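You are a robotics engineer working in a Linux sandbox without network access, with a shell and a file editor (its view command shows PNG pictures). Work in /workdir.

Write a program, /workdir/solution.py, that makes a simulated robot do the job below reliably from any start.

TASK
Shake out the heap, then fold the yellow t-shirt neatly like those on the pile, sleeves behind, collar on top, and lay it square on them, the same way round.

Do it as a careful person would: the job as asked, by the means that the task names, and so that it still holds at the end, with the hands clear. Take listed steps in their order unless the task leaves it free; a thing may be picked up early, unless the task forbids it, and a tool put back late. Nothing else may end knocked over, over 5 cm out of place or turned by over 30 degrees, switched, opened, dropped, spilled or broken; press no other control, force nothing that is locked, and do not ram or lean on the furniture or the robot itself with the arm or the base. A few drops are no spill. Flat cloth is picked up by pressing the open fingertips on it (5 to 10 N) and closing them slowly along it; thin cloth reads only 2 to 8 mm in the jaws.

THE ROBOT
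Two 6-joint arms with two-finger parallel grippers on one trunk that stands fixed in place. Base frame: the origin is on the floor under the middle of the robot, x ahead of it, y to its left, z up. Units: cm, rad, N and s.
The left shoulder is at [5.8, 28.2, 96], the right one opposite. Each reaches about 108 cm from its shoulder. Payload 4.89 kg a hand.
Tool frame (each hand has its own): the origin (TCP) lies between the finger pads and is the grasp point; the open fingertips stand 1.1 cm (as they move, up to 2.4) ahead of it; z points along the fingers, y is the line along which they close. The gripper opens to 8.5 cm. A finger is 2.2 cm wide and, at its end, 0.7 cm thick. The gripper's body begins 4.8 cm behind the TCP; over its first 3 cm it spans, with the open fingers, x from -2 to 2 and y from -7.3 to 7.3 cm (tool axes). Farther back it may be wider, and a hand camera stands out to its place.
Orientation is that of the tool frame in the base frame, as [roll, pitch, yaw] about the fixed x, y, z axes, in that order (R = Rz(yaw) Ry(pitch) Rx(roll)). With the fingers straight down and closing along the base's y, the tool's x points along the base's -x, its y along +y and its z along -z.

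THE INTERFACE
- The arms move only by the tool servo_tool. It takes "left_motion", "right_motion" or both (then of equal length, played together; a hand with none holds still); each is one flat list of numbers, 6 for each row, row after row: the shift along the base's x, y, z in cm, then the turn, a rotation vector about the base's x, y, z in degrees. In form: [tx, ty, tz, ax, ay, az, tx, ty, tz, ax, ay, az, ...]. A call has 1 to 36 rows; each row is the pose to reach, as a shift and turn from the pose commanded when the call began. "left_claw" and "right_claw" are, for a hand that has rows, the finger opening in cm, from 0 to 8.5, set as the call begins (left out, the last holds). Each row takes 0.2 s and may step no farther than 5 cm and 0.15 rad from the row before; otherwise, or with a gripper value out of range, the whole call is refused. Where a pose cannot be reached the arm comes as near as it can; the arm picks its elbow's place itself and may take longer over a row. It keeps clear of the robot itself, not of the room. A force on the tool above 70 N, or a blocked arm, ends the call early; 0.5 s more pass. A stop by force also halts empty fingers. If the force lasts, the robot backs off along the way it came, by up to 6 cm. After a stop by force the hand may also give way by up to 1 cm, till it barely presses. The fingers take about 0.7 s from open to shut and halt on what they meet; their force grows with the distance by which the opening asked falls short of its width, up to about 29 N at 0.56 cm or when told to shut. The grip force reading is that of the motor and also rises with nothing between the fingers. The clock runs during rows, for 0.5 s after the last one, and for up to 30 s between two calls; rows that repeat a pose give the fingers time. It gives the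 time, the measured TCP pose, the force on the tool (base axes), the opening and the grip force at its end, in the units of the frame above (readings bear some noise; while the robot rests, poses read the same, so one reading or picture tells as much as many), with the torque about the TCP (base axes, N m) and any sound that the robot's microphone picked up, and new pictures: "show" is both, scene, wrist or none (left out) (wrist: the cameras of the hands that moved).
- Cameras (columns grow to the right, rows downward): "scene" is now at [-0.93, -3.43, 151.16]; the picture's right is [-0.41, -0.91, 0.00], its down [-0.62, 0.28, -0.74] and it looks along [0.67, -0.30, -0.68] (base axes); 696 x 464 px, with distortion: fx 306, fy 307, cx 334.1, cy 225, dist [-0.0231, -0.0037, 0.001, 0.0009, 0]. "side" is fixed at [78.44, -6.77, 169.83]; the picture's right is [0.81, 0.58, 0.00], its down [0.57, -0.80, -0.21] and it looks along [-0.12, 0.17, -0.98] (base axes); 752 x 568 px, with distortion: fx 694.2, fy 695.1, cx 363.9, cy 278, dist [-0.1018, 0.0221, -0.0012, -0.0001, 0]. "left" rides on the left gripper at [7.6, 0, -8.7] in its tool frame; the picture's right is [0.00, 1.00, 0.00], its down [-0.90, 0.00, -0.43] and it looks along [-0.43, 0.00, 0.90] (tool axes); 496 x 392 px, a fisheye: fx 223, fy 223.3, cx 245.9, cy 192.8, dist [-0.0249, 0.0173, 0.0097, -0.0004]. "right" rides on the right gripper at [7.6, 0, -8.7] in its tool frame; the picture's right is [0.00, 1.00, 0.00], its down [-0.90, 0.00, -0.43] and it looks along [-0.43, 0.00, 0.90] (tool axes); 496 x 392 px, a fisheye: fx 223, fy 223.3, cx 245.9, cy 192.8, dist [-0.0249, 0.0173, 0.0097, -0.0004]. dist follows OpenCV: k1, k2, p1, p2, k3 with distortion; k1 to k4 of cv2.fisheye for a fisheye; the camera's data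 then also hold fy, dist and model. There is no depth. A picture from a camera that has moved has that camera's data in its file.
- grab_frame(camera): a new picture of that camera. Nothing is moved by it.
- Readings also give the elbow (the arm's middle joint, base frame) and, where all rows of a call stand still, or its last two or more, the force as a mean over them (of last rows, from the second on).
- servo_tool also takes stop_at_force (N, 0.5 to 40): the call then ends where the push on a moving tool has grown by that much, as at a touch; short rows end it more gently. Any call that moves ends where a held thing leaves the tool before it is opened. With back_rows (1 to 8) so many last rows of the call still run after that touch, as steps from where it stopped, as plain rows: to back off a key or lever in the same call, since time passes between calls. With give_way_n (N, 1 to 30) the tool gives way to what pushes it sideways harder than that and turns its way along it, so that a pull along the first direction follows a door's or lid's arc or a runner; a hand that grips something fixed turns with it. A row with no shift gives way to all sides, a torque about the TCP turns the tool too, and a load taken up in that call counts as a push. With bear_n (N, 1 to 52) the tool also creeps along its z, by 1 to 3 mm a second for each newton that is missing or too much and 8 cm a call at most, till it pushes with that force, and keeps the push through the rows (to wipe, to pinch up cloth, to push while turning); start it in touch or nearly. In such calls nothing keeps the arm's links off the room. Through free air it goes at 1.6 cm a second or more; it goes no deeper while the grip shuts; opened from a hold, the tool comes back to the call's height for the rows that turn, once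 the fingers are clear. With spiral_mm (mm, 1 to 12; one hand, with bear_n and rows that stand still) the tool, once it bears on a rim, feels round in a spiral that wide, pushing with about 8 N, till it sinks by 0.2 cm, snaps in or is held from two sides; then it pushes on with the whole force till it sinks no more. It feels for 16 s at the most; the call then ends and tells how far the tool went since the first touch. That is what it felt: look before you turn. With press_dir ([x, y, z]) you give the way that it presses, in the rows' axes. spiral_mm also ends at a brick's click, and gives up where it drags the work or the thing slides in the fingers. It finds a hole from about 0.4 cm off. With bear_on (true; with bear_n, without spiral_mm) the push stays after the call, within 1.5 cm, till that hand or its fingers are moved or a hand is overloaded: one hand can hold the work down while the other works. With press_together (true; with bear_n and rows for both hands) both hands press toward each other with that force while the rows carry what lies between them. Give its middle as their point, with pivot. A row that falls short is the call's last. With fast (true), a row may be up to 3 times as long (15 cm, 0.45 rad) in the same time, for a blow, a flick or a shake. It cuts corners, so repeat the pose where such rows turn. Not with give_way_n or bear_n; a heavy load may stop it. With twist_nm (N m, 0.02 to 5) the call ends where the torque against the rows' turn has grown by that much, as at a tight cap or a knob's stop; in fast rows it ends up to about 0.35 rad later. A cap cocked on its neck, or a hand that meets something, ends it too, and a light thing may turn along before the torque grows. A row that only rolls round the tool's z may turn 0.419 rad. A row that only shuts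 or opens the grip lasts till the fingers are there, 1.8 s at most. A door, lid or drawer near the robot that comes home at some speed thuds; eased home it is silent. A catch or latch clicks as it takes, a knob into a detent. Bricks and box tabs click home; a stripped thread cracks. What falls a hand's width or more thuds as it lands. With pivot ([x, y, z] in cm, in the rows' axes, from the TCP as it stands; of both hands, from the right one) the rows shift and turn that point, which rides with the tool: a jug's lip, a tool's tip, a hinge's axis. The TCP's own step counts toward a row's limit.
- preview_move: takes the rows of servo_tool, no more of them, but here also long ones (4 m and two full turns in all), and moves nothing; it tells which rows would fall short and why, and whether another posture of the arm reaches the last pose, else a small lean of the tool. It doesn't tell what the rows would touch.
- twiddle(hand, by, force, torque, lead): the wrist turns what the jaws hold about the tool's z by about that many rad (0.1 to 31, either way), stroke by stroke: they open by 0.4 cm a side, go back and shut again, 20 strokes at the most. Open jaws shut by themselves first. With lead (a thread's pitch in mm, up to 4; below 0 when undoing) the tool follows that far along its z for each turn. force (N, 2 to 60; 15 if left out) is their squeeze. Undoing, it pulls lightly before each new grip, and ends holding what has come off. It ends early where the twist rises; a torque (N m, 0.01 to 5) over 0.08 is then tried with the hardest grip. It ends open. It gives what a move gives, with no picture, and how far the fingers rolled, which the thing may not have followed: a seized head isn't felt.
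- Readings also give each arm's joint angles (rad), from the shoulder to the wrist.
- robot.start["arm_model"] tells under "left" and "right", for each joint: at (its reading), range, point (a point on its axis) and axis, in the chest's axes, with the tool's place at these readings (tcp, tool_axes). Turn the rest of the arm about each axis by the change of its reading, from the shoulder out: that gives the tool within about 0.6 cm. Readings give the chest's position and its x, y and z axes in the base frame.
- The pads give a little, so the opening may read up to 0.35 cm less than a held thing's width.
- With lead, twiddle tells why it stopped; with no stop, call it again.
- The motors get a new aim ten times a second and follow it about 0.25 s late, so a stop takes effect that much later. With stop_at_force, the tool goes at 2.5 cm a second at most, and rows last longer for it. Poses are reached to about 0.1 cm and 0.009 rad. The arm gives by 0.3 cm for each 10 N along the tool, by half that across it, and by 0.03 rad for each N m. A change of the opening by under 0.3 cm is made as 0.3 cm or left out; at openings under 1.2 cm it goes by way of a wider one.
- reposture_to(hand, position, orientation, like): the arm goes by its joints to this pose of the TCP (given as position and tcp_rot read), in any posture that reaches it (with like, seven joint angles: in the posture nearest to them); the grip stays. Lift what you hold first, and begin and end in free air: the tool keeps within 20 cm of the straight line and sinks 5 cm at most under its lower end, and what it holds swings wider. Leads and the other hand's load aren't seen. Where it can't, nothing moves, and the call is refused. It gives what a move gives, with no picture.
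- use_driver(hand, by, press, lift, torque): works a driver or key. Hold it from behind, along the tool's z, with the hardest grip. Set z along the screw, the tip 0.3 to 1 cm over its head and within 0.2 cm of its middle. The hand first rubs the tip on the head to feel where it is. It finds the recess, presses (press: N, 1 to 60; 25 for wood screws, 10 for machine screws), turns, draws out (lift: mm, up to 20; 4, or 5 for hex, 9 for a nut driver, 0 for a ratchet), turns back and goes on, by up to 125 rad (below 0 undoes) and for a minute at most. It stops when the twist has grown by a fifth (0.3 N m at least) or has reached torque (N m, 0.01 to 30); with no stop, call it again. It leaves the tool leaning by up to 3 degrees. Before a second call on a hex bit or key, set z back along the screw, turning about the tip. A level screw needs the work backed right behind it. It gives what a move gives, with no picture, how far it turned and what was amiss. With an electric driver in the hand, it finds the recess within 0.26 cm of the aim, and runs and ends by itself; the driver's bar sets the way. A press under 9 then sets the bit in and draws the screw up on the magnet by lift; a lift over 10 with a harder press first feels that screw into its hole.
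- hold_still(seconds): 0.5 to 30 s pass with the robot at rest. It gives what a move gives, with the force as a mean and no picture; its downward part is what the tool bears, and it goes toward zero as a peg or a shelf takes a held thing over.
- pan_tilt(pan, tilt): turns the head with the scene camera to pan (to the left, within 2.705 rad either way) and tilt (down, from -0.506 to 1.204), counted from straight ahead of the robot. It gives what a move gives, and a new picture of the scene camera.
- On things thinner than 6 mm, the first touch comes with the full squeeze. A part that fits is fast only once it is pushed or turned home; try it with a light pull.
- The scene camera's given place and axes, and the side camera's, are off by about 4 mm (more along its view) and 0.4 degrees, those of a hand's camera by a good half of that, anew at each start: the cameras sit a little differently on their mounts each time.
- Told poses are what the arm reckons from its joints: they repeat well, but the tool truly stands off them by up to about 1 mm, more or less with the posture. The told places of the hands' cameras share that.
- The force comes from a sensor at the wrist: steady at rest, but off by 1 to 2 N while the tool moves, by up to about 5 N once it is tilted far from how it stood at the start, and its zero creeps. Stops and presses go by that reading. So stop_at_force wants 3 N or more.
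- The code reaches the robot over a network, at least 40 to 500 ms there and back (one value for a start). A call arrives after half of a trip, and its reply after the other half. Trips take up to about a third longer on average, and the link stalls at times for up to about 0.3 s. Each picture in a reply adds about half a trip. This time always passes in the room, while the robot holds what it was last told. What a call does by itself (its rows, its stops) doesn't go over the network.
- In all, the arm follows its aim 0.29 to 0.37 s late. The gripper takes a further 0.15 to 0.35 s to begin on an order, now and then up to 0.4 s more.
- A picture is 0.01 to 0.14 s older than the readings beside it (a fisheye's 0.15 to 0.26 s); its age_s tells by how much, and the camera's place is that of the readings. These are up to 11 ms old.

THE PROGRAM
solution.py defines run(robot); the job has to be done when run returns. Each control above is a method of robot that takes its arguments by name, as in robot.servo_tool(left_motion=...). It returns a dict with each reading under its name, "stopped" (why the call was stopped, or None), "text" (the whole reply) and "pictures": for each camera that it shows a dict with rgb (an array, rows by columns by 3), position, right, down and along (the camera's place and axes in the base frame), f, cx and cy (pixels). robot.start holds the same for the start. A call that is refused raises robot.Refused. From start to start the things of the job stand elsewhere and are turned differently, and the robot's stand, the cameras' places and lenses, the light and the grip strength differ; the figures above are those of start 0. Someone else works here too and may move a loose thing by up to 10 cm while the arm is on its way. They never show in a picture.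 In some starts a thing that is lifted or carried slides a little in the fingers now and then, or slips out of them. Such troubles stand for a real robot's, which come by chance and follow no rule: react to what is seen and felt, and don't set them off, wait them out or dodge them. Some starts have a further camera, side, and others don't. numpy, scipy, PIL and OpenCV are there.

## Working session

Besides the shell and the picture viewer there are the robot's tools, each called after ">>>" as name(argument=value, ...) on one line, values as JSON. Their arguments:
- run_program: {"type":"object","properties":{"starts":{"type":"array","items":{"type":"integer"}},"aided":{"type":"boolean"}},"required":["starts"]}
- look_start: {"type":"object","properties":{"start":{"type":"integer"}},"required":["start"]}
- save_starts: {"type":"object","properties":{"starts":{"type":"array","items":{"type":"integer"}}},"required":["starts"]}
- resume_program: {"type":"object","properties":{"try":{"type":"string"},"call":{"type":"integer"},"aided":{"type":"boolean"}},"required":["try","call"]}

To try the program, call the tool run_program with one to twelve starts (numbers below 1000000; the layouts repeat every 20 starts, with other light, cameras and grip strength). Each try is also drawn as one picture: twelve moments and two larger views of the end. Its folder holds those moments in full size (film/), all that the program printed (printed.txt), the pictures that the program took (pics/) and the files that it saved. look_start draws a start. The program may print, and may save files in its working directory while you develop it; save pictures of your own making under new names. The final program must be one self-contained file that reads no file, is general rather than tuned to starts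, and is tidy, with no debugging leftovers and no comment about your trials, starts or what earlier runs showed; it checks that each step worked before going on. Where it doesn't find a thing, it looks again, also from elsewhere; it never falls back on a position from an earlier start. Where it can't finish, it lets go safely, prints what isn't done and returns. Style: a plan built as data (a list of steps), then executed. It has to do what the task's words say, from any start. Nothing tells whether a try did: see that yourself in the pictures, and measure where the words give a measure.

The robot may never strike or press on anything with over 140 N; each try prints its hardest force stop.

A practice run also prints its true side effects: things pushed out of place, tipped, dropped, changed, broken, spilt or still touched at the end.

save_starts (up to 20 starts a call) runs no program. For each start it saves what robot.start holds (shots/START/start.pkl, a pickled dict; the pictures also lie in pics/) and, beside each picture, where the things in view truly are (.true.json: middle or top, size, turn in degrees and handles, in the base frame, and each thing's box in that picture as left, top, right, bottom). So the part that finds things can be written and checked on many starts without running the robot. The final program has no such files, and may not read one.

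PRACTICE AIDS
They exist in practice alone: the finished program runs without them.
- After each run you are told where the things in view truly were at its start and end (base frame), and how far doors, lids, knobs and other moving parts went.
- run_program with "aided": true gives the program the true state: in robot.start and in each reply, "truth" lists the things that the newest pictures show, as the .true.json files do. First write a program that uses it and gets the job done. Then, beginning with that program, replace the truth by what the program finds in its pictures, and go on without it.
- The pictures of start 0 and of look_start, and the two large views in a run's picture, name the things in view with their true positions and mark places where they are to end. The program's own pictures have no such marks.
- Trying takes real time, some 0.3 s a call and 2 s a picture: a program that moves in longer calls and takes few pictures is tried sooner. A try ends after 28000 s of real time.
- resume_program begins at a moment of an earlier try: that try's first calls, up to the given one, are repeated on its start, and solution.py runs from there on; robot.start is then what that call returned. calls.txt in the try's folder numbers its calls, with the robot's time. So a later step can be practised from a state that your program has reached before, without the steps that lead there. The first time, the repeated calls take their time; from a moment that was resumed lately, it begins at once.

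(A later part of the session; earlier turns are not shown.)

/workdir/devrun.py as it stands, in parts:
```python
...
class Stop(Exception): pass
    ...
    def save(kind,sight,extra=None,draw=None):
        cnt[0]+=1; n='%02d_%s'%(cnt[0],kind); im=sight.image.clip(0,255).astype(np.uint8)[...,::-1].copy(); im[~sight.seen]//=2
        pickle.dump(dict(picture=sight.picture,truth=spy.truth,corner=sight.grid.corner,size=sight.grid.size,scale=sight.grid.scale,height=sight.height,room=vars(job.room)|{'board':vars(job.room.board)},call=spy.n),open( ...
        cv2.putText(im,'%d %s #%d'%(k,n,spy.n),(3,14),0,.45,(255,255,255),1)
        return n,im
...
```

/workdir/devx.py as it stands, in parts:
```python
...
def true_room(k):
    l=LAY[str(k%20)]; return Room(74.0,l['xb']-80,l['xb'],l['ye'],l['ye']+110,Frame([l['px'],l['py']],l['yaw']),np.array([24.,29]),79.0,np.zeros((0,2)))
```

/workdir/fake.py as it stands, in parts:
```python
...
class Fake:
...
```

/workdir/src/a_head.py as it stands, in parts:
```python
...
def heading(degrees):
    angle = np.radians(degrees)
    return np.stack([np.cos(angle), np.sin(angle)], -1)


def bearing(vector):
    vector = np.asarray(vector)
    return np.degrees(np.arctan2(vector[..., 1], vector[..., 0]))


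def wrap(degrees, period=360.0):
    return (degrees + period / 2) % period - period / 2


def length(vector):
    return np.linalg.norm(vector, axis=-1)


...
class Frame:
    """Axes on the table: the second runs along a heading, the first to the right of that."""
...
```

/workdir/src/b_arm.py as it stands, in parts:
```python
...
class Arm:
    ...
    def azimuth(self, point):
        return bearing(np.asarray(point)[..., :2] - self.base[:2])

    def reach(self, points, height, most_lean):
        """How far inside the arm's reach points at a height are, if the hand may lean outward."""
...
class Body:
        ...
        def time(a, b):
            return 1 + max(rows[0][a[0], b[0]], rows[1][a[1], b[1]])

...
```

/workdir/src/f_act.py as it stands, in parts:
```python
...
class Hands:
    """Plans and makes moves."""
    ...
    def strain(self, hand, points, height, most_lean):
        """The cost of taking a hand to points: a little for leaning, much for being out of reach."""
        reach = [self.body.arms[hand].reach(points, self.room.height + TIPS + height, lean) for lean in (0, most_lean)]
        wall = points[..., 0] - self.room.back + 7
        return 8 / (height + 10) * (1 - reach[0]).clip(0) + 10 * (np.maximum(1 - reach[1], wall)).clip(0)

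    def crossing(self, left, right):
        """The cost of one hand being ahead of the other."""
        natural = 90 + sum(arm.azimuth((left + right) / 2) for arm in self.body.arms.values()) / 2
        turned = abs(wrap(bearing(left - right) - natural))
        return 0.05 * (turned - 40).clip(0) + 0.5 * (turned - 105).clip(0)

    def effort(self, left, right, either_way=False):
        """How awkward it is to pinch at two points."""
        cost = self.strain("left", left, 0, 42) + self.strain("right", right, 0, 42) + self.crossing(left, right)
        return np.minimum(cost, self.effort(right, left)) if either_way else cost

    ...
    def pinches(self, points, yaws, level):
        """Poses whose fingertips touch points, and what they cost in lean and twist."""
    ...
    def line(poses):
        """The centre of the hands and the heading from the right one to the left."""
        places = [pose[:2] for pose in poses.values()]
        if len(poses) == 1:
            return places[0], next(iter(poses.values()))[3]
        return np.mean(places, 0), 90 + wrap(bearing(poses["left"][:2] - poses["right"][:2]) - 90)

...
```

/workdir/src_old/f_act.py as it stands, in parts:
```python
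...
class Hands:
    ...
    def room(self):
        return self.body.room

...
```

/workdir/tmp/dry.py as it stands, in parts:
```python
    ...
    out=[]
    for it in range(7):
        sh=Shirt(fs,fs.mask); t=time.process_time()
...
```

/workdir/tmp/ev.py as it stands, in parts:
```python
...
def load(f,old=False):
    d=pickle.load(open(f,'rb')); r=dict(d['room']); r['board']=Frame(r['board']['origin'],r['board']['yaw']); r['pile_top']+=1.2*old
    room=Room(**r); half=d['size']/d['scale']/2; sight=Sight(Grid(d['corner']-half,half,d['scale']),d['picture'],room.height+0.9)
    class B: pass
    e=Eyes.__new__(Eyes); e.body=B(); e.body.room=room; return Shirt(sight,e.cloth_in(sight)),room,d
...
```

View /workdir/tmp/dry.png

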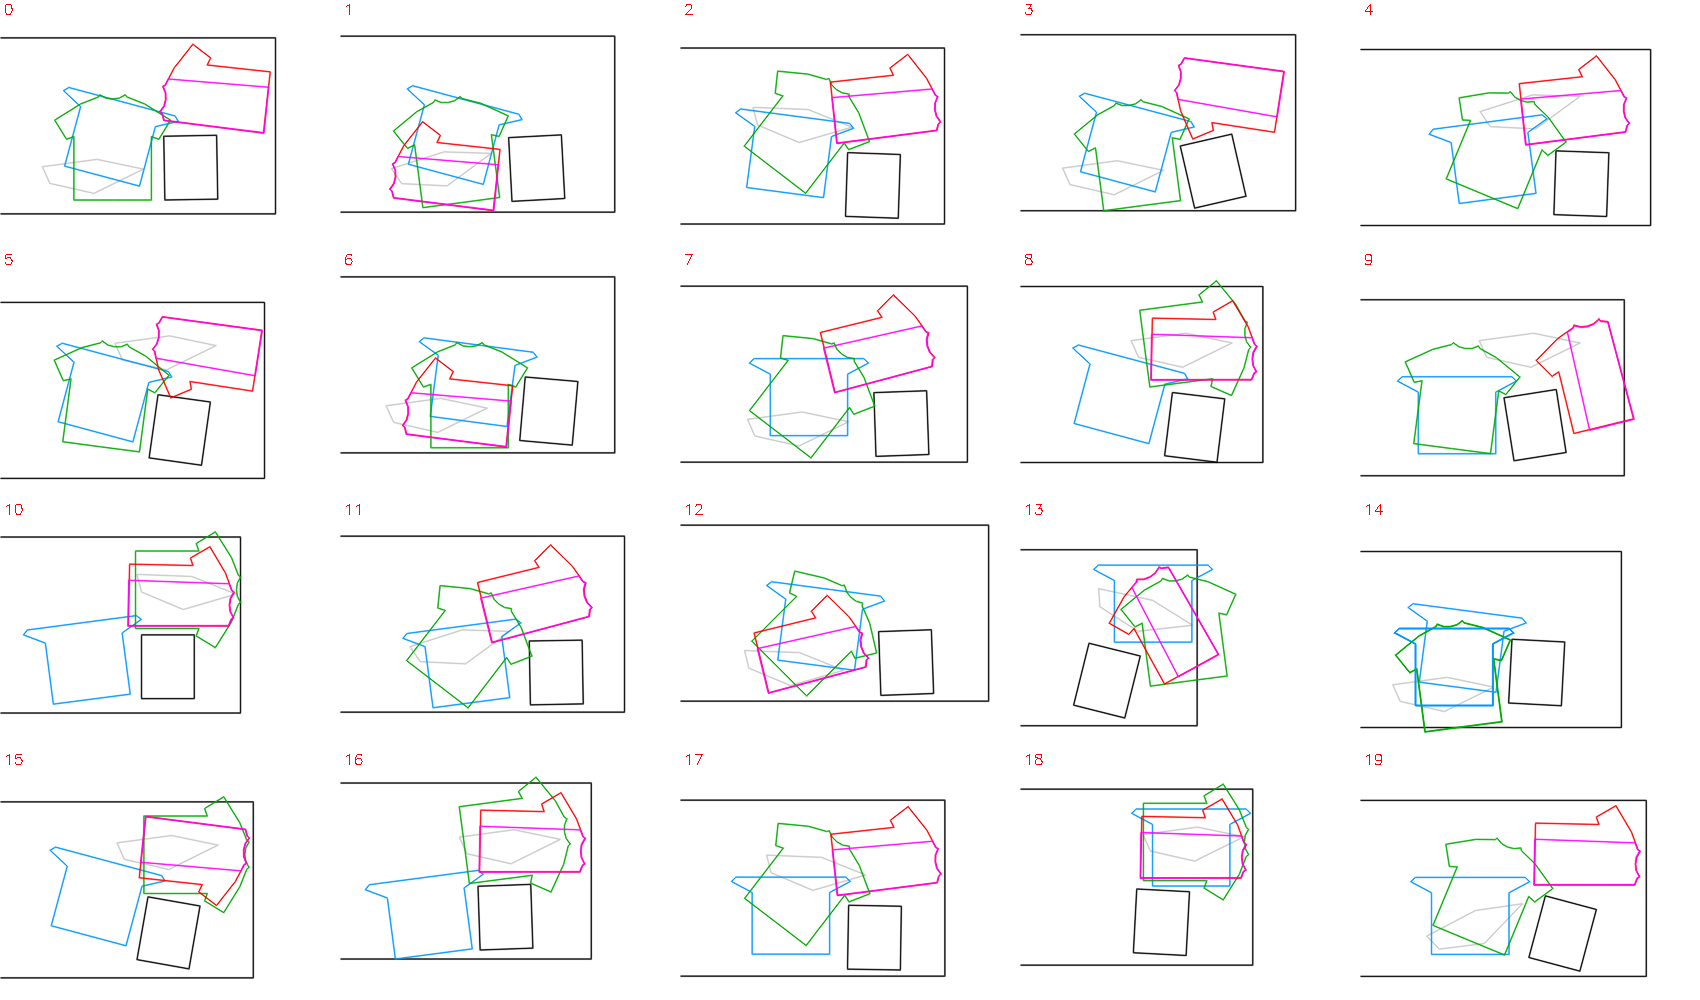

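```bash
cd /workdir; cat > tmp/eff.py <<'EOF'
import os,sys
os.chdir('/workdir/tmp'); exec(open('/workdir/devx.py').read())
sys.path.insert(0,'/workdir'); from fake import Fake
f=Fake(0); job=Job(f); b=job.body; room=b.room=job.room=true_room(0); room.back=130; room.board=Frame([200,200],0); room.height=73.6; H=Hands(b,job.eyes)
rng=np.random.default_rng(int(sys.argv[2])); span=float(sys.argv[1]); R=[]
t=time.time()
for i in range(1200):
    c=np.array([rng.uniform(40,95),rng.uniform(-10,70)]); a=rng.uniform(-40,220)
    l,r=c+span/2*heading(a),c-span/2*heading(a)
    if min(l[0],r[0])<28: continue
    st=H.strain('left',l,0,42)+H.strain('right',r,0,42)
    if st>20: continue
    best=(1e3,0,0)
    for fl in itertools.product((0,180),repeat=2):
        pts={'left':l,'right':r}; yaws={h:b.arms[h].azimuth(pts[h])+wrap(a+f-b.arms[h].azimuth(pts[h])) for h,f in zip(HANDS,fl)}
        p,cost=H.pinches(pts,yaws,0.0)
        best=min(best,(cost,max(abs(p[h][3]-yaws[h]) for h in p),max(length(p[h][4:]) for h in p)))
    R.append((*l,*r,a,st,H.crossing(l,r),*best))
np.save('eff%d.npy'%span,np.array(R)); print(len(R),time.time()-t)
EOF
python3 tmp/eff.py 41 1 & python3 tmp/eff.py 12.6 2; wait
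cat > tmp/effp.py <<'EOF'
import numpy as np,cv2
bl,br=np.array([5.8,28.2]),np.array([5.8,-28.2])
ims=[]
for s in (41,12):
    R=np.load(f'/workdir/tmp/eff{s}.npy'); l,r=R[:,:2],R[:,2:4]
    u=lambda v:v/np.linalg.norm(v,axis=1)[:,None]; ac=lambda v:np.stack([-v[:,1],v[:,0]],1)
    s1=-(ac(u(l-bl))*(r-l)).sum(1); p1=(u(l-bl)*(r-l)).sum(1)
    s2=(ac(u(r-br))*(l-r)).sum(1); p2=(u(r-br)*(l-r)).sum(1)
    for a,p in((s1,p1),(s2,p2)):
        im=np.full((420,420,3),255,np.uint8); k=190/s
        cv2.line(im,(210,0),(210,420),(200,200,200)); cv2.line(im,(0,210),(420,210),(200,200,200))
        for i in range(len(R)):
            c=R[i,7]; tw=R[i,8]; col=(0,180,0) if c<1.6 and tw<1 else (255,150,0) if c<3.5 else (0,200,255) if c<8 else (0,0,255) if c<25 else (0,0,0)
            j=0.6+0.4*(R[i,1]+R[i,3])/2/70
            cv2.circle(im,(int(210+k*a[i]*j),int(210-k*p[i]*j)),2,col,-1)
        ims.append(im)
cv2.imwrite('/workdir/tmp/eff.png',np.hstack(ims))
EOF
python3 tmp/effp.py
```

```text
683 34.06446957588196
772 89.05084705352783
```

View /workdir/tmp/eff.png

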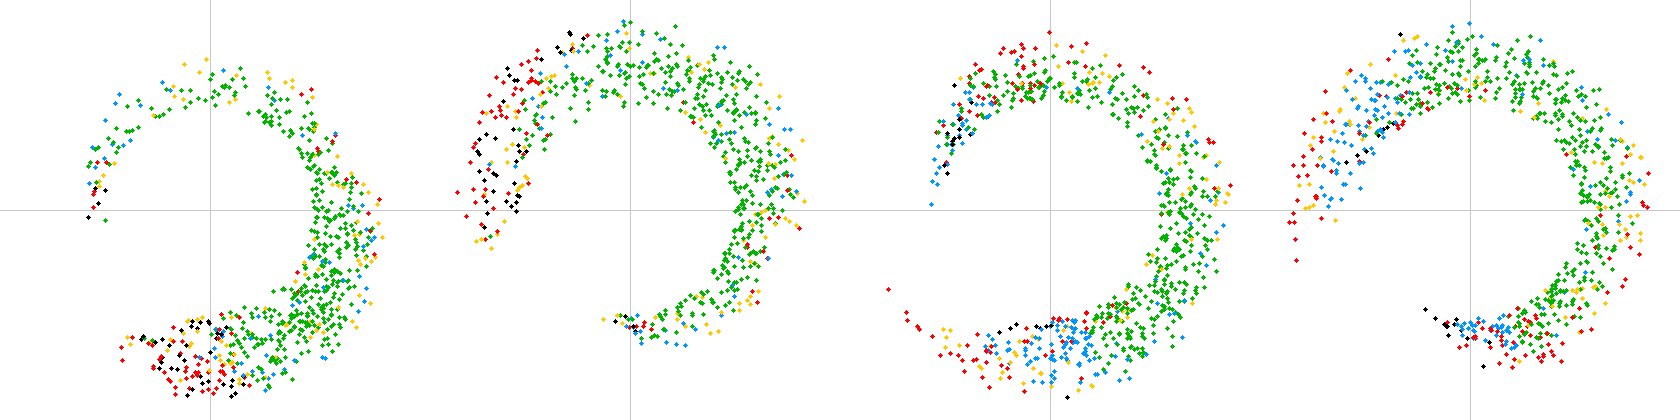

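```bash
cd /workdir; python3 - <<'EOF'
import re
p='src/f_act.py'; s=open(p).read()
old=s[s.index('    def crossing('):s.index('    def effort(')]
new='''    def crossing(self, left, right):
        """The cost of one hand standing in the way of the other arm."""
        cost = 0.0
        for arm, own, other in zip(self.body.arms.values(), (left, right), (right, left)):
            off = 90 + wrap(arm.side * (bearing(other - own) - arm.azimuth(own)) + 90)
            cost = cost + 0.04 * (60 - off).clip(0) + 0.6 * (22 - off).clip(0)
        return cost

'''
s=s.replace(old,new); open(p,'w').write(s)
EOF
cat > tmp/dryall.sh <<'EOF'
cd /workdir; (python3 tmp/dry.py 'range(0,10)' > tmp/d0.txt 2>&1 &  python3 tmp/dry.py 'range(10,20)' > tmp/d1.txt 2>&1; wait); cat tmp/d0.txt tmp/d1.txt | sed -E 's/ [0-9.]+s( |$)/ /g'; python3 -c "
import cv2,numpy as np
cv2.imwrite('/workdir/tmp/dry.png',np.vstack([cv2.imread('/workdir/tmp/dry0.png'),cv2.imread('/workdir/tmp/dry10.png')]))"
EOF
bash tmp/dryall.sh
```

```text
0 193 A 15>10+ [0/0] L30/0 m2.6 | B 90>75+ [0/0 0/0] L24/0 m0.9 | Ch 75>60- [0/0 0/0] L48/36 m0.7 | D 150>90- [0/0 52/40] L42/0 m0.8 | E 88>88+ [0/0 0/0] L0/0 m2.6 | F -1>91- [7/5 0/20] L24/18 m-0.2 
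1 190 A 17>20+ [0/0] L24/0 m1.4 | B 100>75+ [0/0 0/0] L24/0 m1.0 | Ch 75>60- [0/0 0/0] L48/24 m0.7 | D 150>90- [0/0 45/40] L48/0 m0.8 | E 88>88+ [0/0 0/0] L0/0 m2.6 | F -1>93- [15/5 0/25] L25/24 m0.1 
2 184 A 0>0+ [0/0] L12/0 m1.1 | B 79>82+ [0/0 0/0] L18/0 m1.6 | Ch 82>52- [0/0 0/0] L36/6 m0.5 | D 143>98- [0/0 30/25] L36/0 m0.9 | E 95>95+ [0/0 0/0] L0/0 m2.6 | F 6>88- [0/0 0/25] L25/18 m0.1 
3 187 A 7>10+ [0/0] L24/0 m1.1 | B 90>75+ [0/0 0/0] L24/0 m0.9 | Ch 75>45- [0/0 0/0] L48/18 m0.8 | D 135>98- [0/0 37/40] L42/0 m1.4 | E 95>95+ [0/0 0/0] L0/0 m2.6 | F 6>103- [15/5 0/25] L25/24 m0.1 
4 190 A 33>30+ [0/0] L30/0 m2.3 | B 109>98+ [0/0 0/0] L24/0 m0.8 | Ch 97>68- [0/0 0/0] L30/0 m1.1 | D 159>98- [0/0 0/5] L30/0 m1.0 | E 95>95+ [0/0 0/0] L0/0 m2.6 | F 6>88- [0/0 0/25] L25/18 m0.2 
5 185 A 12>10+ [0/0] L12/0 m1.0 | B 90>75+ [0/0 0/0] L24/6 m0.7 | Ch 75>52- [0/0 0/0] L48/18 m1.1 | D 143>90- [0/0 52/40] L48/0 m0.6 | E 88>88+ [0/0 0/0] L0/0 m2.6 | F -1>82- [7/10 0/15] L24/18 m0.2 
6 189 A 13>10+ [0/0] L30/0 m1.7 | B 90>82+ [0/0 0/0] L24/0 m1.6 | Ch 82>52- [0/0 0/0] L36/12 m0.3 | D 143>98- [0/0 15/25] L54/0 m0.8 | E 95>95+ [0/0 7/20] L20/6 m1.5 | F 6>85- [0/0 0/25] L25/18 m-0.3 
7 189 A 6>10+ [0/0] L24/0 m1.5 | B 90>90+ [0/0 0/0] L6/0 m0.9 | Ch 90>52- [0/0 0/0] L30/12 m0.5 | D 144>105- [0/0 0/0] L48/0 m0.9 | E 103>103+ [0/0 0/0] L0/0 m1.2 | F 14>92- [0/0 0/25] L25/18 m0.2 
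8 185 A 11>10+ [0/0] L18/0 m1.0 | B 90>75+ [0/0 0/0] L24/6 m0.5 | Ch 75>8- [0/5 0/0] L78/24 m0.4 | D 99>98- [0/0 0/0] L54/0 m1.2 | E 95>95+ [0/0 0/10] L10/6 m0.9 | F 6>83- [7/10 0/15] L24/18 m0.3 
9 190 A -10>10+ [0/0] L18/0 m1.2 | B 90>90+ [0/0 0/0] L24/12 m0.5 | Ch 90>105- [0/0 0/25] L36/0 m-0.2 | D 194>90+ [0/0 0/15] L30/6 m0.4 | E 92>92- [0/0 0/0] L6/0 m1.8 | F 1>99- [7/0 0/30] L30/18 m0.0 
10 185 A 3>0+ [0/0] L24/0 m1.1 | B 79>98+ [0/0 0/0] L36/36 m0.4 | Ch 97>0- [0/0 0/10] L78/30 m-0.4 | D 91>90- [0/0 0/0] L42/0 m0.9 | E 88>88+ [0/0 0/0] L0/0 m1.6 | F -1>90- [15/5 0/25] L25/18 m-0.1 
11 190 A 22>20+ [0/0] L30/0 m1.7 | B 100>98+ [0/0 0/0] L24/0 m1.3 | Ch 97>52- [0/0 0/0] L30/18 m1.1 | D 144>98- [0/0 0/5] L36/0 m0.8 | E 95>95+ [0/0 0/0] L0/0 m2.6 | F 6>91- [0/0 0/25] L25/18 m0.1 
12 188 A 0>0+ [0/0] L36/0 m0.9 | B 79>75+ [0/0 0/0] L12/0 m0.9 | Ch 75>45- [0/0 0/0] L30/6 m0.8 | D 136>112- [0/0 0/0] L54/0 m1.2 | E 110>110+ [0/0 0/10] L10/6 m1.5 | F 21>92- [14/0 0/30] L30/18 m-0.1 
13 181 A -7>-10+ [0/0] L18/0 m1.0 | B 69>90+ [0/0 0/0] L48/48 m0.6 | Ch 90>98- [0/0 0/0] L66/0 m1.2 | D 9>30+ [0/0 0/0] L24/0 m0.4 | E 27>27- [0/0 0/0] L0/0 m2.6 | F 118>76- [0/0 7/35] L60/54 m0.5 
14 224 A 29>10+ [0/0] L12/0 m1.0 | B 90>82+ [0/0 0/0] L24/12 m1.1 | B 82>90+ [0/0 0/10] L42/30 m0.8 | Ch 90>98- [0/0 7/25] L72/24 m-0.5 | B 98>90+ [0/0 0/15] L42/30 m0.0 | Ch 90>98- [0/0 7/25] L72/24 m-0.5 | B 98>90+ [0/0 0/15] L42/30 m0.0 
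15 185 A 3>10+ [0/0] L12/0 m0.8 | B 90>75+ [0/0 0/0] L24/6 m0.5 | Ch 75>0- [0/0 7/25] L66/12 m0.2 | D 89>90+ [0/0 0/0] L18/0 m0.9 | E 92>92- [0/0 0/0] L0/0 m1.9 | F 1>80- [7/10 0/15] L24/18 m0.1 
16 188 A 34>10+ [0/0] L18/0 m1.6 | B 90>98+ [0/0 0/0] L36/36 m0.6 | Ch 97>8- [0/0 0/9] L78/36 m0.4 | D 99>90- [0/0 0/0] L42/0 m1.0 | E 88>88+ [0/0 0/0] L0/0 m2.1 | F -1>92- [15/5 0/25] L25/18 m0.1 
17 185 A -10>0+ [0/0] L12/0 m1.6 | B 79>82+ [0/0 0/0] L18/0 m1.1 | Ch 82>52- [0/0 0/5] L36/6 m0.5 | D 143>90- [0/0 22/25] L36/0 m0.9 | E 88>88+ [0/0 0/0] L0/0 m2.6 | F -1>89- [7/5 0/20] L24/18 m0.1 
18 182 A -0>10+ [0/0] L24/0 m1.3 | B 90>90+ [0/0 0/0] L24/24 m0.9 | Ch 90>0- [0/0 0/0] L72/54 m-0.2 | D 91>90- [0/0 0/0] L42/0 m0.8 | E 88>88+ [0/0 0/0] L0/0 m1.8 | F -1>87- [0/5 0/30] L36/24 m-0.3 
19 191 A 26>30+ [0/0] L18/0 m1.4 | B 109>82+ [0/0 0/0] L12/0 m1.0 | Ch 82>68- [0/0 0/0] L36/0 m0.8 | D 159>82- [0/0 15/30] L36/0 m0.9 | E 80>80+ [0/0 0/0] L0/0 m2.6 | F -9>75- [0/10 0/25] L25/24 m0.1 
```

View /workdir/tmp/dry.png

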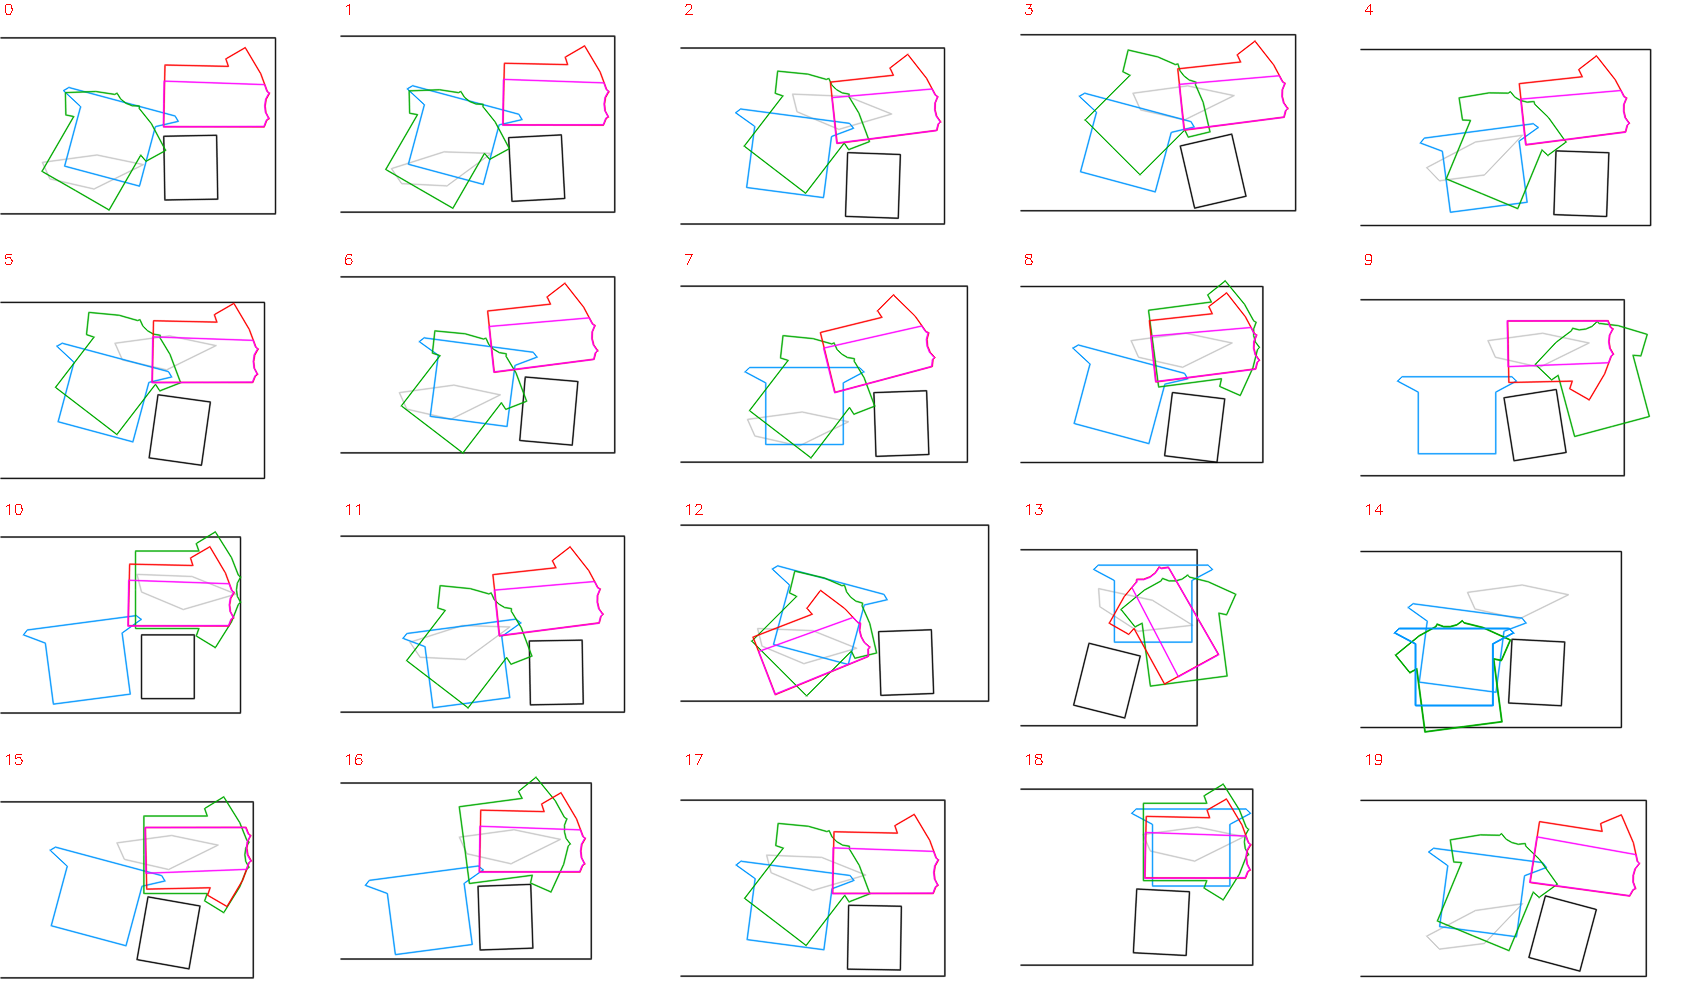

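```bash
cd /workdir; cat > tmp/eff2.py <<'EOF'
import os,sys
os.chdir('/workdir/tmp'); exec(open('/workdir/devx.py').read())
sys.path.insert(0,'/workdir'); from fake import Fake
f=Fake(0); job=Job(f); b=job.body; room=b.room=job.room=true_room(0); room.back=130; room.board=Frame([200,200],0); room.height=73.6; H=Hands(b,job.eyes)
arm=b.arms['right']
print('reach0',[ (r,round(float(arm.reach(arm.base[:2]+np.array([r,0.]),76.4,0)),1)) for r in (80,90,95,100)])
for r in (88,91,93,95,97,99,101,103):
    o=[]
    for a in (0,30,45,60,75,90,105,120,135,150,180):
        P=arm.base[:2]+r*heading(30.); best=(1e3,0,0)
        for fl in (0,180):
            y=30+wrap(a+fl); p,c=H.pinches({'right':P},{'right':y},0.0); best=min(best,(c,abs(p['right'][3]-y),length(p['right'][4:])))
        o.append('%4.1f %2d/%2d'%best)
    print(r,' | '.join(o))
EOF
python3 tmp/eff2.py
```

```text
reach0 [(80, 11.5), (90, 1.5), (95, -3.5), (100, -8.5)]
88  0.0  0/ 0 |  0.0  0/ 0 |  0.0  0/ 0 |  0.0  0/ 0 |  0.0  0/ 0 |  0.0  0/ 0 |  0.0  0/ 0 |  0.0  0/ 0 |  0.0  0/ 0 |  0.0  0/ 0 |  0.0  0/ 0
91  0.3  0/ 5 |  0.3  0/ 5 |  0.3  0/ 5 |  0.3  0/ 5 |  0.3  0/ 5 |  0.0  0/ 0 |  0.3  0/ 5 |  0.3  0/ 5 |  0.3  0/ 4 |  0.3  0/ 5 |  0.3  0/ 5
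93  0.3  0/ 5 |  0.6  0/10 |  0.6  0/10 |  0.6  0/10 |  1.8  7/14 |  3.6 22/14 |  1.8  7/15 |  0.9  0/15 |  0.6  0/ 9 |  0.6  0/10 |  0.3  0/ 5
95  0.6  0/10 |  0.9  0/14 |  0.9  0/15 |  1.5  0/25 |  3.3 15/25 |  5.1 30/25 |  3.3 15/25 |  1.5  0/25 |  0.9  0/15 |  0.9  0/15 |  0.6  0/10
97  1.2  0/20 |  1.2  0/20 |  1.5  0/24 |  2.1  0/35 |  3.9 15/35 |  5.7 30/35 |  4.5 22/30 |  2.7  7/30 |  1.5  0/24 |  1.2  0/20 |  1.2  0/20
99  1.5  0/25 |  1.5  0/25 |  2.1  0/35 |  3.3  7/40 |  5.1 22/40 |  6.9 37/40 |  5.7 30/35 |  3.9 15/35 |  2.1  0/35 |  1.5  0/25 |  1.5  0/25
101  1.8  0/30 |  2.1  0/35 |  2.7  0/45 |  4.5 15/45 |  6.3 30/45 |  8.1 45/45 |  7.2 37/45 |  5.4 22/45 |  3.6  7/45 |  2.1  0/35 |  1.8  0/30
103  2.1  0/35 |  2.7  0/45 |  4.5 15/45 |  6.3 30/45 |  8.1 45/45 |  9.9 60/45 |  9.0 52/45 |  7.2 37/45 |  5.4 22/45 |  3.6  7/45 |  2.1  0/35
```

```bash
cd /workdir; python3 - <<'EOF'
import json
L=json.load(open('/workdir/layouts.json'))
for k in range(20): print(k,{a:round(b,1) for a,b in L[str(k)].items() if isinstance(b,(int,float))})
EOF
sed -e 's/^ims=\[\]/ims=[]\n_g=Hands.grasps\ndef g(self,move):\n    r=list(_g(self,move)); print("  grasps",move.points.round().tolist(),[[(round(c,1),{h:p.round().tolist() for h,p in P.items()}) for P,c in ch][:1] for m,ch in r]); return r\nHands.grasps=g\n_p=Hands.places\ndef pl(self,move,marks):\n    r=_p(self,move,marks); print("  places",[(round(c,1),p.round().tolist(),a) for c,p,a in r[:8]]); return r\nHands.places=pl/' -e 's/range(7)/range(5)/' tmp/dry.py > tmp/dryv.py; python3 tmp/dryv.py '[14]      '
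```

```text
0 {'px': 49.0, 'py': 13.5, 'yaw': 1.0, 'xb': 108.0, 'ye': -25.0}
1 {'px': 48.8, 'py': 10.8, 'yaw': 3.0, 'xb': 108.8, 'ye': -24.7}
2 {'px': 40.9, 'py': 12.5, 'yaw': -2.0, 'xb': 103.4, 'ye': -20.0}
3 {'px': 47.4, 'py': 12.4, 'yaw': 13.0, 'xb': 109.4, 'ye': -25.1}
4 {'px': 41.7, 'py': -0.4, 'yaw': -2.0, 'xb': 102.7, 'ye': -31.9}
5 {'px': 43.4, 'py': 18.5, 'yaw': -8.0, 'xb': 101.4, 'ye': -20.0}
6 {'px': 52.0, 'py': 5.3, 'yaw': -5.0, 'xb': 113.0, 'ye': -24.7}
7 {'px': 46.3, 'py': -0.4, 'yaw': 2.0, 'xb': 108.8, 'ye': -30.4}
8 {'px': 44.6, 'py': 20.8, 'yaw': -7.0, 'xb': 108.6, 'ye': -10.2}
9 {'px': 45.6, 'py': 20.6, 'yaw': 9.0, 'xb': 102.6, 'ye': -19.9}
10 {'px': 49.4, 'py': 23.9, 'yaw': 0.0, 'xb': 108.4, 'ye': -9.1}
11 {'px': 46.8, 'py': 1.9, 'yaw': 1.0, 'xb': 108.8, 'ye': -29.1}
12 {'px': 51.3, 'py': -2.6, 'yaw': 2.0, 'xb': 113.8, 'ye': -40.1}
13 {'px': 43.1, 'py': 60.7, 'yaw': -14.0, 'xb': 102.6, 'ye': 19.7}
14 {'px': 46.8, 'py': 19.9, 'yaw': -3.0, 'xb': 101.8, 'ye': -18.6}
15 {'px': 42.1, 'py': 23.6, 'yaw': -10.0, 'xb': 101.6, 'ye': -14.9}
16 {'px': 49.2, 'py': 25.0, 'yaw': 2.0, 'xb': 110.2, 'ye': -14.0}
17 {'px': 39.9, 'py': 11.8, 'yaw': -1.0, 'xb': 102.4, 'ye': -20.2}
18 {'px': 46.9, 'py': 35.9, 'yaw': -3.0, 'xb': 107.4, 'ye': -5.6}
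19 {'px': 41.8, 'py': 8.1, 'yaw': -15.0, 'xb': 102.3, 'ye': -29.9}
  grasps [[70.0, 0.0]] [[(np.float64(0.0), {'left': [70.0, 0.0, 76.0, -151.0, -0.0, -0.0]})], [(np.float64(3.6), {'right': [70.0, 0.0, 76.0, 179.0, -0.0, 0.0]})]]
  places [(np.float64(0.6), [82.0, 7.0], np.float64(10.0)), (np.float64(0.9), [78.0, -9.0], np.float64(0.0)), (np.float64(1.0), [42.0, 41.0], np.float64(10.0)), (np.float64(1.1), [42.0, 41.0], np.float64(0.0)), (np.float64(1.1), [36.0, 43.0], np.float64(-10.0)), (np.float64(1.3), [36.0, 43.0], np.float64(-20.0)), (np.float64(1.4), [48.0, 37.0], np.float64(20.0)), (np.float64(1.5), [36.0, 43.0], np.float64(-30.0))]
  places [(np.float64(2.0), [68.0, -7.0], np.float64(90.0)), (np.float64(2.1), [70.0, -11.0], np.float64(80.0)), (np.float64(2.3), [80.0, -7.0], np.float64(90.0)), (np.float64(2.4), [82.0, -11.0], np.float64(80.0)), (np.float64(3.1), [26.0, -7.0], np.float64(-90.0)), (np.float64(3.8), [68.0, -1.0], np.float64(100.0)), (np.float64(4.0), [26.0, -13.0], np.float64(-80.0)), (np.float64(4.2), [26.0, -3.0], np.float64(-100.0))]
  grasps [[69.0, -1.0]] [[(np.float64(0.0), {'left': [69.0, -1.0, 76.0, -145.0, -0.0, -0.0]})], [(np.float64(1.8), {'right': [69.0, -1.0, 76.0, -130.0, -0.0, -0.0]})]]
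  places [(np.float64(0.6), [82.0, 7.0], np.float64(10.0)), (np.float64(0.9), [78.0, -9.0], np.float64(0.0)), (np.float64(1.0), [42.0, 41.0], np.float64(10.0)), (np.float64(1.1), [42.0, 41.0], np.float64(0.0)), (np.float64(1.1), [36.0, 43.0], np.float64(-10.0)), (np.float64(1.3), [36.0, 43.0], np.float64(-20.0)), (np.float64(1.4), [48.0, 37.0], np.float64(20.0)), (np.float64(1.5), [36.0, 43.0], np.float64(-30.0))]
  places [(np.float64(2.0), [68.0, -7.0], np.float64(90.0)), (np.float64(2.1), [70.0, -11.0], np.float64(80.0)), (np.float64(2.3), [80.0, -7.0], np.float64(90.0)), (np.float64(2.4), [82.0, -11.0], np.float64(80.0)), (np.float64(3.1), [26.0, -7.0], np.float64(-90.0)), (np.float64(3.8), [68.0, -1.0], np.float64(100.0)), (np.float64(4.0), [26.0, -13.0], np.float64(-80.0)), (np.float64(4.2), [26.0, -3.0], np.float64(-100.0))]
  grasps [[81.0, -2.0]] [[(np.float64(0.0), {'left': [81.0, -2.0, 76.0, -57.0, 0.0, -0.0]})], [(np.float64(0.0), {'right': [81.0, -2.0, 76.0, -57.0, 0.0, -0.0]})]]
  places [(np.float64(0.6), [82.0, 7.0], np.float64(10.0)), (np.float64(0.9), [78.0, -9.0], np.float64(0.0)), (np.float64(1.0), [42.0, 41.0], np.float64(10.0)), (np.float64(1.1), [42.0, 41.0], np.float64(0.0)), (np.float64(1.1), [36.0, 43.0], np.float64(-10.0)), (np.float64(1.3), [36.0, 43.0], np.float64(-20.0)), (np.float64(1.4), [48.0, 37.0], np.float64(20.0)), (np.float64(1.5), [36.0, 43.0], np.float64(-30.0))]
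  places [(np.float64(2.0), [68.0, -7.0], np.float64(90.0)), (np.float64(2.1), [70.0, -11.0], np.float64(80.0)), (np.float64(2.3), [80.0, -7.0], np.float64(90.0)), (np.float64(2.4), [82.0, -11.0], np.float64(80.0)), (np.float64(3.1), [26.0, -7.0], np.float64(-90.0)), (np.float64(3.8), [68.0, -1.0], np.float64(100.0)), (np.float64(4.0), [26.0, -13.0], np.float64(-80.0)), (np.float64(4.2), [26.0, -3.0], np.float64(-100.0))]
  grasps [[82.0, 50.0], [82.0, 7.0]] [[(np.float64(0.0), {'left': [82.0, 50.0, 76.0, 63.0, 0.0, 0.0], 'right': [82.0, 7.0, 76.0, -81.0, 0.0, -0.0]})]]
  places [(np.float64(4.3), [74.0, 51.0], np.float64(82.5)), (np.float64(4.9), [76.0, 49.0], np.float64(75.0)), (np.float64(6.2), [82.0, 45.0], np.float64(67.5)), (np.float64(6.7), [64.0, 59.0], np.float64(97.5)), (np.float64(7.8), [62.0, 63.0], np.float64(97.5)), (np.float64(9.2), [62.0, 63.0], np.float64(105.0)), (np.float64(9.4), [60.0, 61.0], np.float64(90.0)), (np.float64(10.5), [58.0, 61.0], np.float64(105.0))]
  grasps [[82.0, 50.0], [82.0, 7.0]] [[(np.float64(0.0), {'left': [82.0, 50.0, 76.0, 63.0, 0.0, 0.0], 'right': [82.0, 7.0, 76.0, -81.0, 0.0, -0.0]})]]
  places [(np.float64(7.6), [80.0, 45.0], np.float64(67.5)), (np.float64(8.5), [60.0, 61.0], np.float64(97.5)), (np.float64(9.4), [62.0, 63.0], np.float64(105.0)), (np.float64(11.9), [58.0, 65.0], np.float64(105.0)), (np.float64(13.6), [60.0, 65.0], np.float64(112.5)), (np.float64(14.9), [72.0, 49.0], np.float64(82.5)), (np.float64(15.6), [74.0, 49.0], np.float64(75.0)), (np.float64(15.8), [54.0, 63.0], np.float64(97.5))]
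  grasps [[40.0, 40.0], [44.0, 71.0]] [[(np.float64(0.0), {'right': [40.0, 40.0, 76.0, 82.0, 0.0, 0.0], 'left': [44.0, 71.0, 76.0, 82.0, 0.0, 0.0]})]]
  places [(np.float64(37.2), [32.0, 71.0], np.float64(60.0)), (np.float64(38.4), [26.0, 61.0], np.float64(82.5)), (np.float64(40.4), [34.0, 73.0], np.float64(52.5)), (np.float64(41.6), [24.0, 57.0], np.float64(90.0)), (np.float64(44.6), [34.0, 71.0], np.float64(52.5)), (np.float64(45.1), [32.0, 69.0], np.float64(60.0)), (np.float64(47.5), [32.0, 63.0], np.float64(75.0)), (np.float64(47.8), [26.0, 59.0], np.float64(82.5))]
  grasps [[40.0, 40.0], [44.0, 71.0]] [[(np.float64(0.0), {'right': [40.0, 40.0, 76.0, 82.0, 0.0, 0.0], 'left': [44.0, 71.0, 76.0, 82.0, 0.0, 0.0]})]]
  places [(np.float64(28.1), [26.0, 57.0], np.float64(90.0)), (np.float64(28.9), [24.0, 53.0], np.float64(97.5)), (np.float64(35.2), [24.0, 59.0], np.float64(90.0)), (np.float64(36.0), [28.0, 61.0], np.float64(82.5)), (np.float64(36.8), [32.0, 71.0], np.float64(60.0)), (np.float64(39.7), [40.0, 55.0], np.float64(82.5)), (np.float64(40.2), [34.0, 73.0], np.float64(52.5)), (np.float64(40.6), [24.0, 55.0], np.float64(97.5))]
  grasps [[44.0, 72.0], [77.0, 75.0]] []
  grasps [[77.0, 75.0], [44.0, 72.0]] []
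  grasps [[70.0, 27.0], [77.0, 75.0]] [[(np.float64(0.6), {'right': [70.0, 26.0, 76.0, -100.0, 2.0, 10.0], 'left': [77.0, 75.0, 76.0, 34.0, 0.0, 0.0]})]]
  places [(np.float64(73.4), [52.0, 1.0], np.float64(0.0)), (np.float64(78.1), [56.0, 3.0], np.float64(0.0)), (np.float64(78.2), [58.0, 1.0], np.float64(7.5)), (np.float64(80.6), [42.0, 37.0], np.float64(15.0)), (np.float64(82.8), [56.0, -1.0], np.float64(-7.5)), (np.float64(83.4), [54.0, 1.0], np.float64(7.5)), (np.float64(83.5), [40.0, 35.0], np.float64(22.5)), (np.float64(84.2), [38.0, 33.0], np.float64(30.0))]
  grasps [[77.0, 75.0], [70.0, 27.0]] [[(np.float64(0.6), {'left': [77.0, 75.0, 76.0, 34.0, 0.0, 0.0], 'right': [70.0, 26.0, 76.0, -100.0, 2.0, 10.0]})]]
  places [(np.float64(8.7), [60.0, 57.0], np.float64(90.0)), (np.float64(9.7), [62.0, 57.0], np.float64(82.5)), (np.float64(10.9), [66.0, 57.0], np.float64(90.0)), (np.float64(12.1), [62.0, 61.0], np.float64(97.5)), (np.float64(13.0), [68.0, 55.0], np.float64(82.5)), (np.float64(14.8), [64.0, 55.0], np.float64(75.0)), (np.float64(16.9), [58.0, 61.0], np.float64(97.5)), (np.float64(21.2), [58.0, 57.0], np.float64(75.0))]
  grasps [[34.0, 42.0], [34.0, 73.0]] [[(np.float64(23.6), {'left': [34.0, 73.0, 76.0, 90.0, -0.0, 0.0], 'right': [34.0, 41.0, 76.0, 98.0, -3.0, 25.0]})]]
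  places [(np.float64(37.2), [32.0, 71.0], np.float64(60.0)), (np.float64(38.4), [26.0, 61.0], np.float64(82.5)), (np.float64(40.4), [34.0, 73.0], np.float64(52.5)), (np.float64(41.6), [24.0, 57.0], np.float64(90.0)), (np.float64(44.6), [34.0, 71.0], np.float64(52.5)), (np.float64(45.1), [32.0, 69.0], np.float64(60.0)), (np.float64(47.5), [32.0, 63.0], np.float64(75.0)), (np.float64(47.8), [26.0, 59.0], np.float64(82.5))]
  grasps [[34.0, 42.0], [34.0, 73.0]] [[(np.float64(23.6), {'left': [34.0, 73.0, 76.0, 90.0, -0.0, 0.0], 'right': [34.0, 41.0, 76.0, 98.0, -3.0, 25.0]})]]
  places [(np.float64(28.1), [26.0, 57.0], np.float64(90.0)), (np.float64(28.9), [24.0, 53.0], np.float64(97.5)), (np.float64(35.2), [24.0, 59.0], np.float64(90.0)), (np.float64(36.0), [28.0, 61.0], np.float64(82.5)), (np.float64(36.8), [32.0, 71.0], np.float64(60.0)), (np.float64(39.7), [40.0, 55.0], np.float64(82.5)), (np.float64(40.2), [34.0, 73.0], np.float64(52.5)), (np.float64(40.6), [24.0, 55.0], np.float64(97.5))]
  grasps [[25.0, 44.0], [66.0, 50.0]] []
  grasps [[23.0, 63.0], [64.0, 68.0]] []
  grasps [[26.0, 38.0], [22.0, 69.0]] [[(np.float64(32.0), {'left': [21.0, 70.0, 76.0, -53.0, 15.0, -20.0], 'right': [26.0, 37.0, 76.0, 97.0, -4.0, 30.0]})]]
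  places [(np.float64(37.2), [32.0, 71.0], np.float64(60.0)), (np.float64(38.4), [26.0, 61.0], np.float64(82.5)), (np.float64(40.4), [34.0, 73.0], np.float64(52.5)), (np.float64(41.6), [24.0, 57.0], np.float64(90.0)), (np.float64(44.6), [34.0, 71.0], np.float64(52.5)), (np.float64(45.1), [32.0, 69.0], np.float64(60.0)), (np.float64(47.5), [32.0, 63.0], np.float64(75.0)), (np.float64(47.8), [26.0, 59.0], np.float64(82.5))]
  grasps [[26.0, 38.0], [22.0, 69.0]] [[(np.float64(32.0), {'left': [21.0, 70.0, 76.0, -53.0, 15.0, -20.0], 'right': [26.0, 37.0, 76.0, 97.0, -4.0, 30.0]})]]
  places [(np.float64(28.1), [26.0, 57.0], np.float64(90.0)), (np.float64(28.9), [24.0, 53.0], np.float64(97.5)), (np.float64(35.2), [24.0, 59.0], np.float64(90.0)), (np.float64(36.0), [28.0, 61.0], np.float64(82.5)), (np.float64(36.8), [32.0, 71.0], np.float64(60.0)), (np.float64(39.7), [40.0, 55.0], np.float64(82.5)), (np.float64(40.2), [34.0, 73.0], np.float64(52.5)), (np.float64(40.6), [24.0, 55.0], np.float64(97.5))]
  grasps [[55.0, 82.0], [61.0, 34.0]] [[(np.float64(0.9), {'left': [55.0, 82.0, 76.0, 81.0, 0.0, 0.0], 'right': [61.0, 33.0, 76.0, -67.0, -6.0, 14.0]})]]
  places [(np.float64(8.7), [60.0, 57.0], np.float64(90.0)), (np.float64(9.7), [62.0, 57.0], np.float64(82.5)), (np.float64(10.9), [66.0, 57.0], np.float64(90.0)), (np.float64(12.1), [62.0, 61.0], np.float64(97.5)), (np.float64(13.0), [68.0, 55.0], np.float64(82.5)), (np.float64(14.8), [64.0, 55.0], np.float64(75.0)), (np.float64(16.9), [58.0, 61.0], np.float64(97.5)), (np.float64(21.2), [58.0, 57.0], np.float64(75.0))]
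  grasps [[61.0, 34.0], [55.0, 82.0]] [[(np.float64(0.9), {'right': [61.0, 33.0, 76.0, -67.0, -6.0, 14.0], 'left': [55.0, 82.0, 76.0, 81.0, 0.0, 0.0]})]]
  places [(np.float64(73.4), [52.0, 1.0], np.float64(0.0)), (np.float64(78.1), [56.0, 3.0], np.float64(0.0)), (np.float64(78.2), [58.0, 1.0], np.float64(7.5)), (np.float64(80.6), [42.0, 37.0], np.float64(15.0)), (np.float64(82.8), [56.0, -1.0], np.float64(-7.5)), (np.float64(83.4), [54.0, 1.0], np.float64(7.5)), (np.float64(83.5), [40.0, 35.0], np.float64(22.5)), (np.float64(84.2), [38.0, 33.0], np.float64(30.0))]
  grasps [[25.0, 37.0], [61.0, 34.0]] [[(np.float64(15.4), {'left': [61.0, 33.0, 76.0, -67.0, -10.0, 23.0], 'right': [26.0, 37.0, 76.0, 218.0, -16.0, -12.0]})]]
  places [(np.float64(73.4), [52.0, 1.0], np.float64(0.0)), (np.float64(78.1), [56.0, 3.0], np.float64(0.0)), (np.float64(78.2), [58.0, 1.0], np.float64(7.5)), (np.float64(80.6), [42.0, 37.0], np.float64(15.0)), (np.float64(82.8), [56.0, -1.0], np.float64(-7.5)), (np.float64(83.4), [54.0, 1.0], np.float64(7.5)), (np.float64(83.5), [40.0, 35.0], np.float64(22.5)), (np.float64(84.2), [38.0, 33.0], np.float64(30.0))]
  grasps [[61.0, 34.0], [25.0, 37.0]] [[(np.float64(15.4), {'left': [61.0, 33.0, 76.0, -67.0, -10.0, 23.0], 'right': [26.0, 37.0, 76.0, 218.0, -16.0, -12.0]})]]
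  places [(np.float64(8.7), [60.0, 57.0], np.float64(90.0)), (np.float64(9.7), [62.0, 57.0], np.float64(82.5)), (np.float64(10.9), [66.0, 57.0], np.float64(90.0)), (np.float64(12.1), [62.0, 61.0], np.float64(97.5)), (np.float64(13.0), [68.0, 55.0], np.float64(82.5)), (np.float64(14.8), [64.0, 55.0], np.float64(75.0)), (np.float64(16.9), [58.0, 61.0], np.float64(97.5)), (np.float64(21.2), [58.0, 57.0], np.float64(75.0))]
14 157 A 29>10+ [0/0] L12/0 m1.0 0.6s | B 90>82+ [0/0 0/0] L24/12 m1.1 0.4s | B 82>90+ [0/0 0/10] L42/30 m0.8 2.1s | Ch 90>98- [0/0 7/25] L72/24 m-0.5 2.3s | B 98>90+ [0/0 0/15] L42/30 m0.0 3.4s
```

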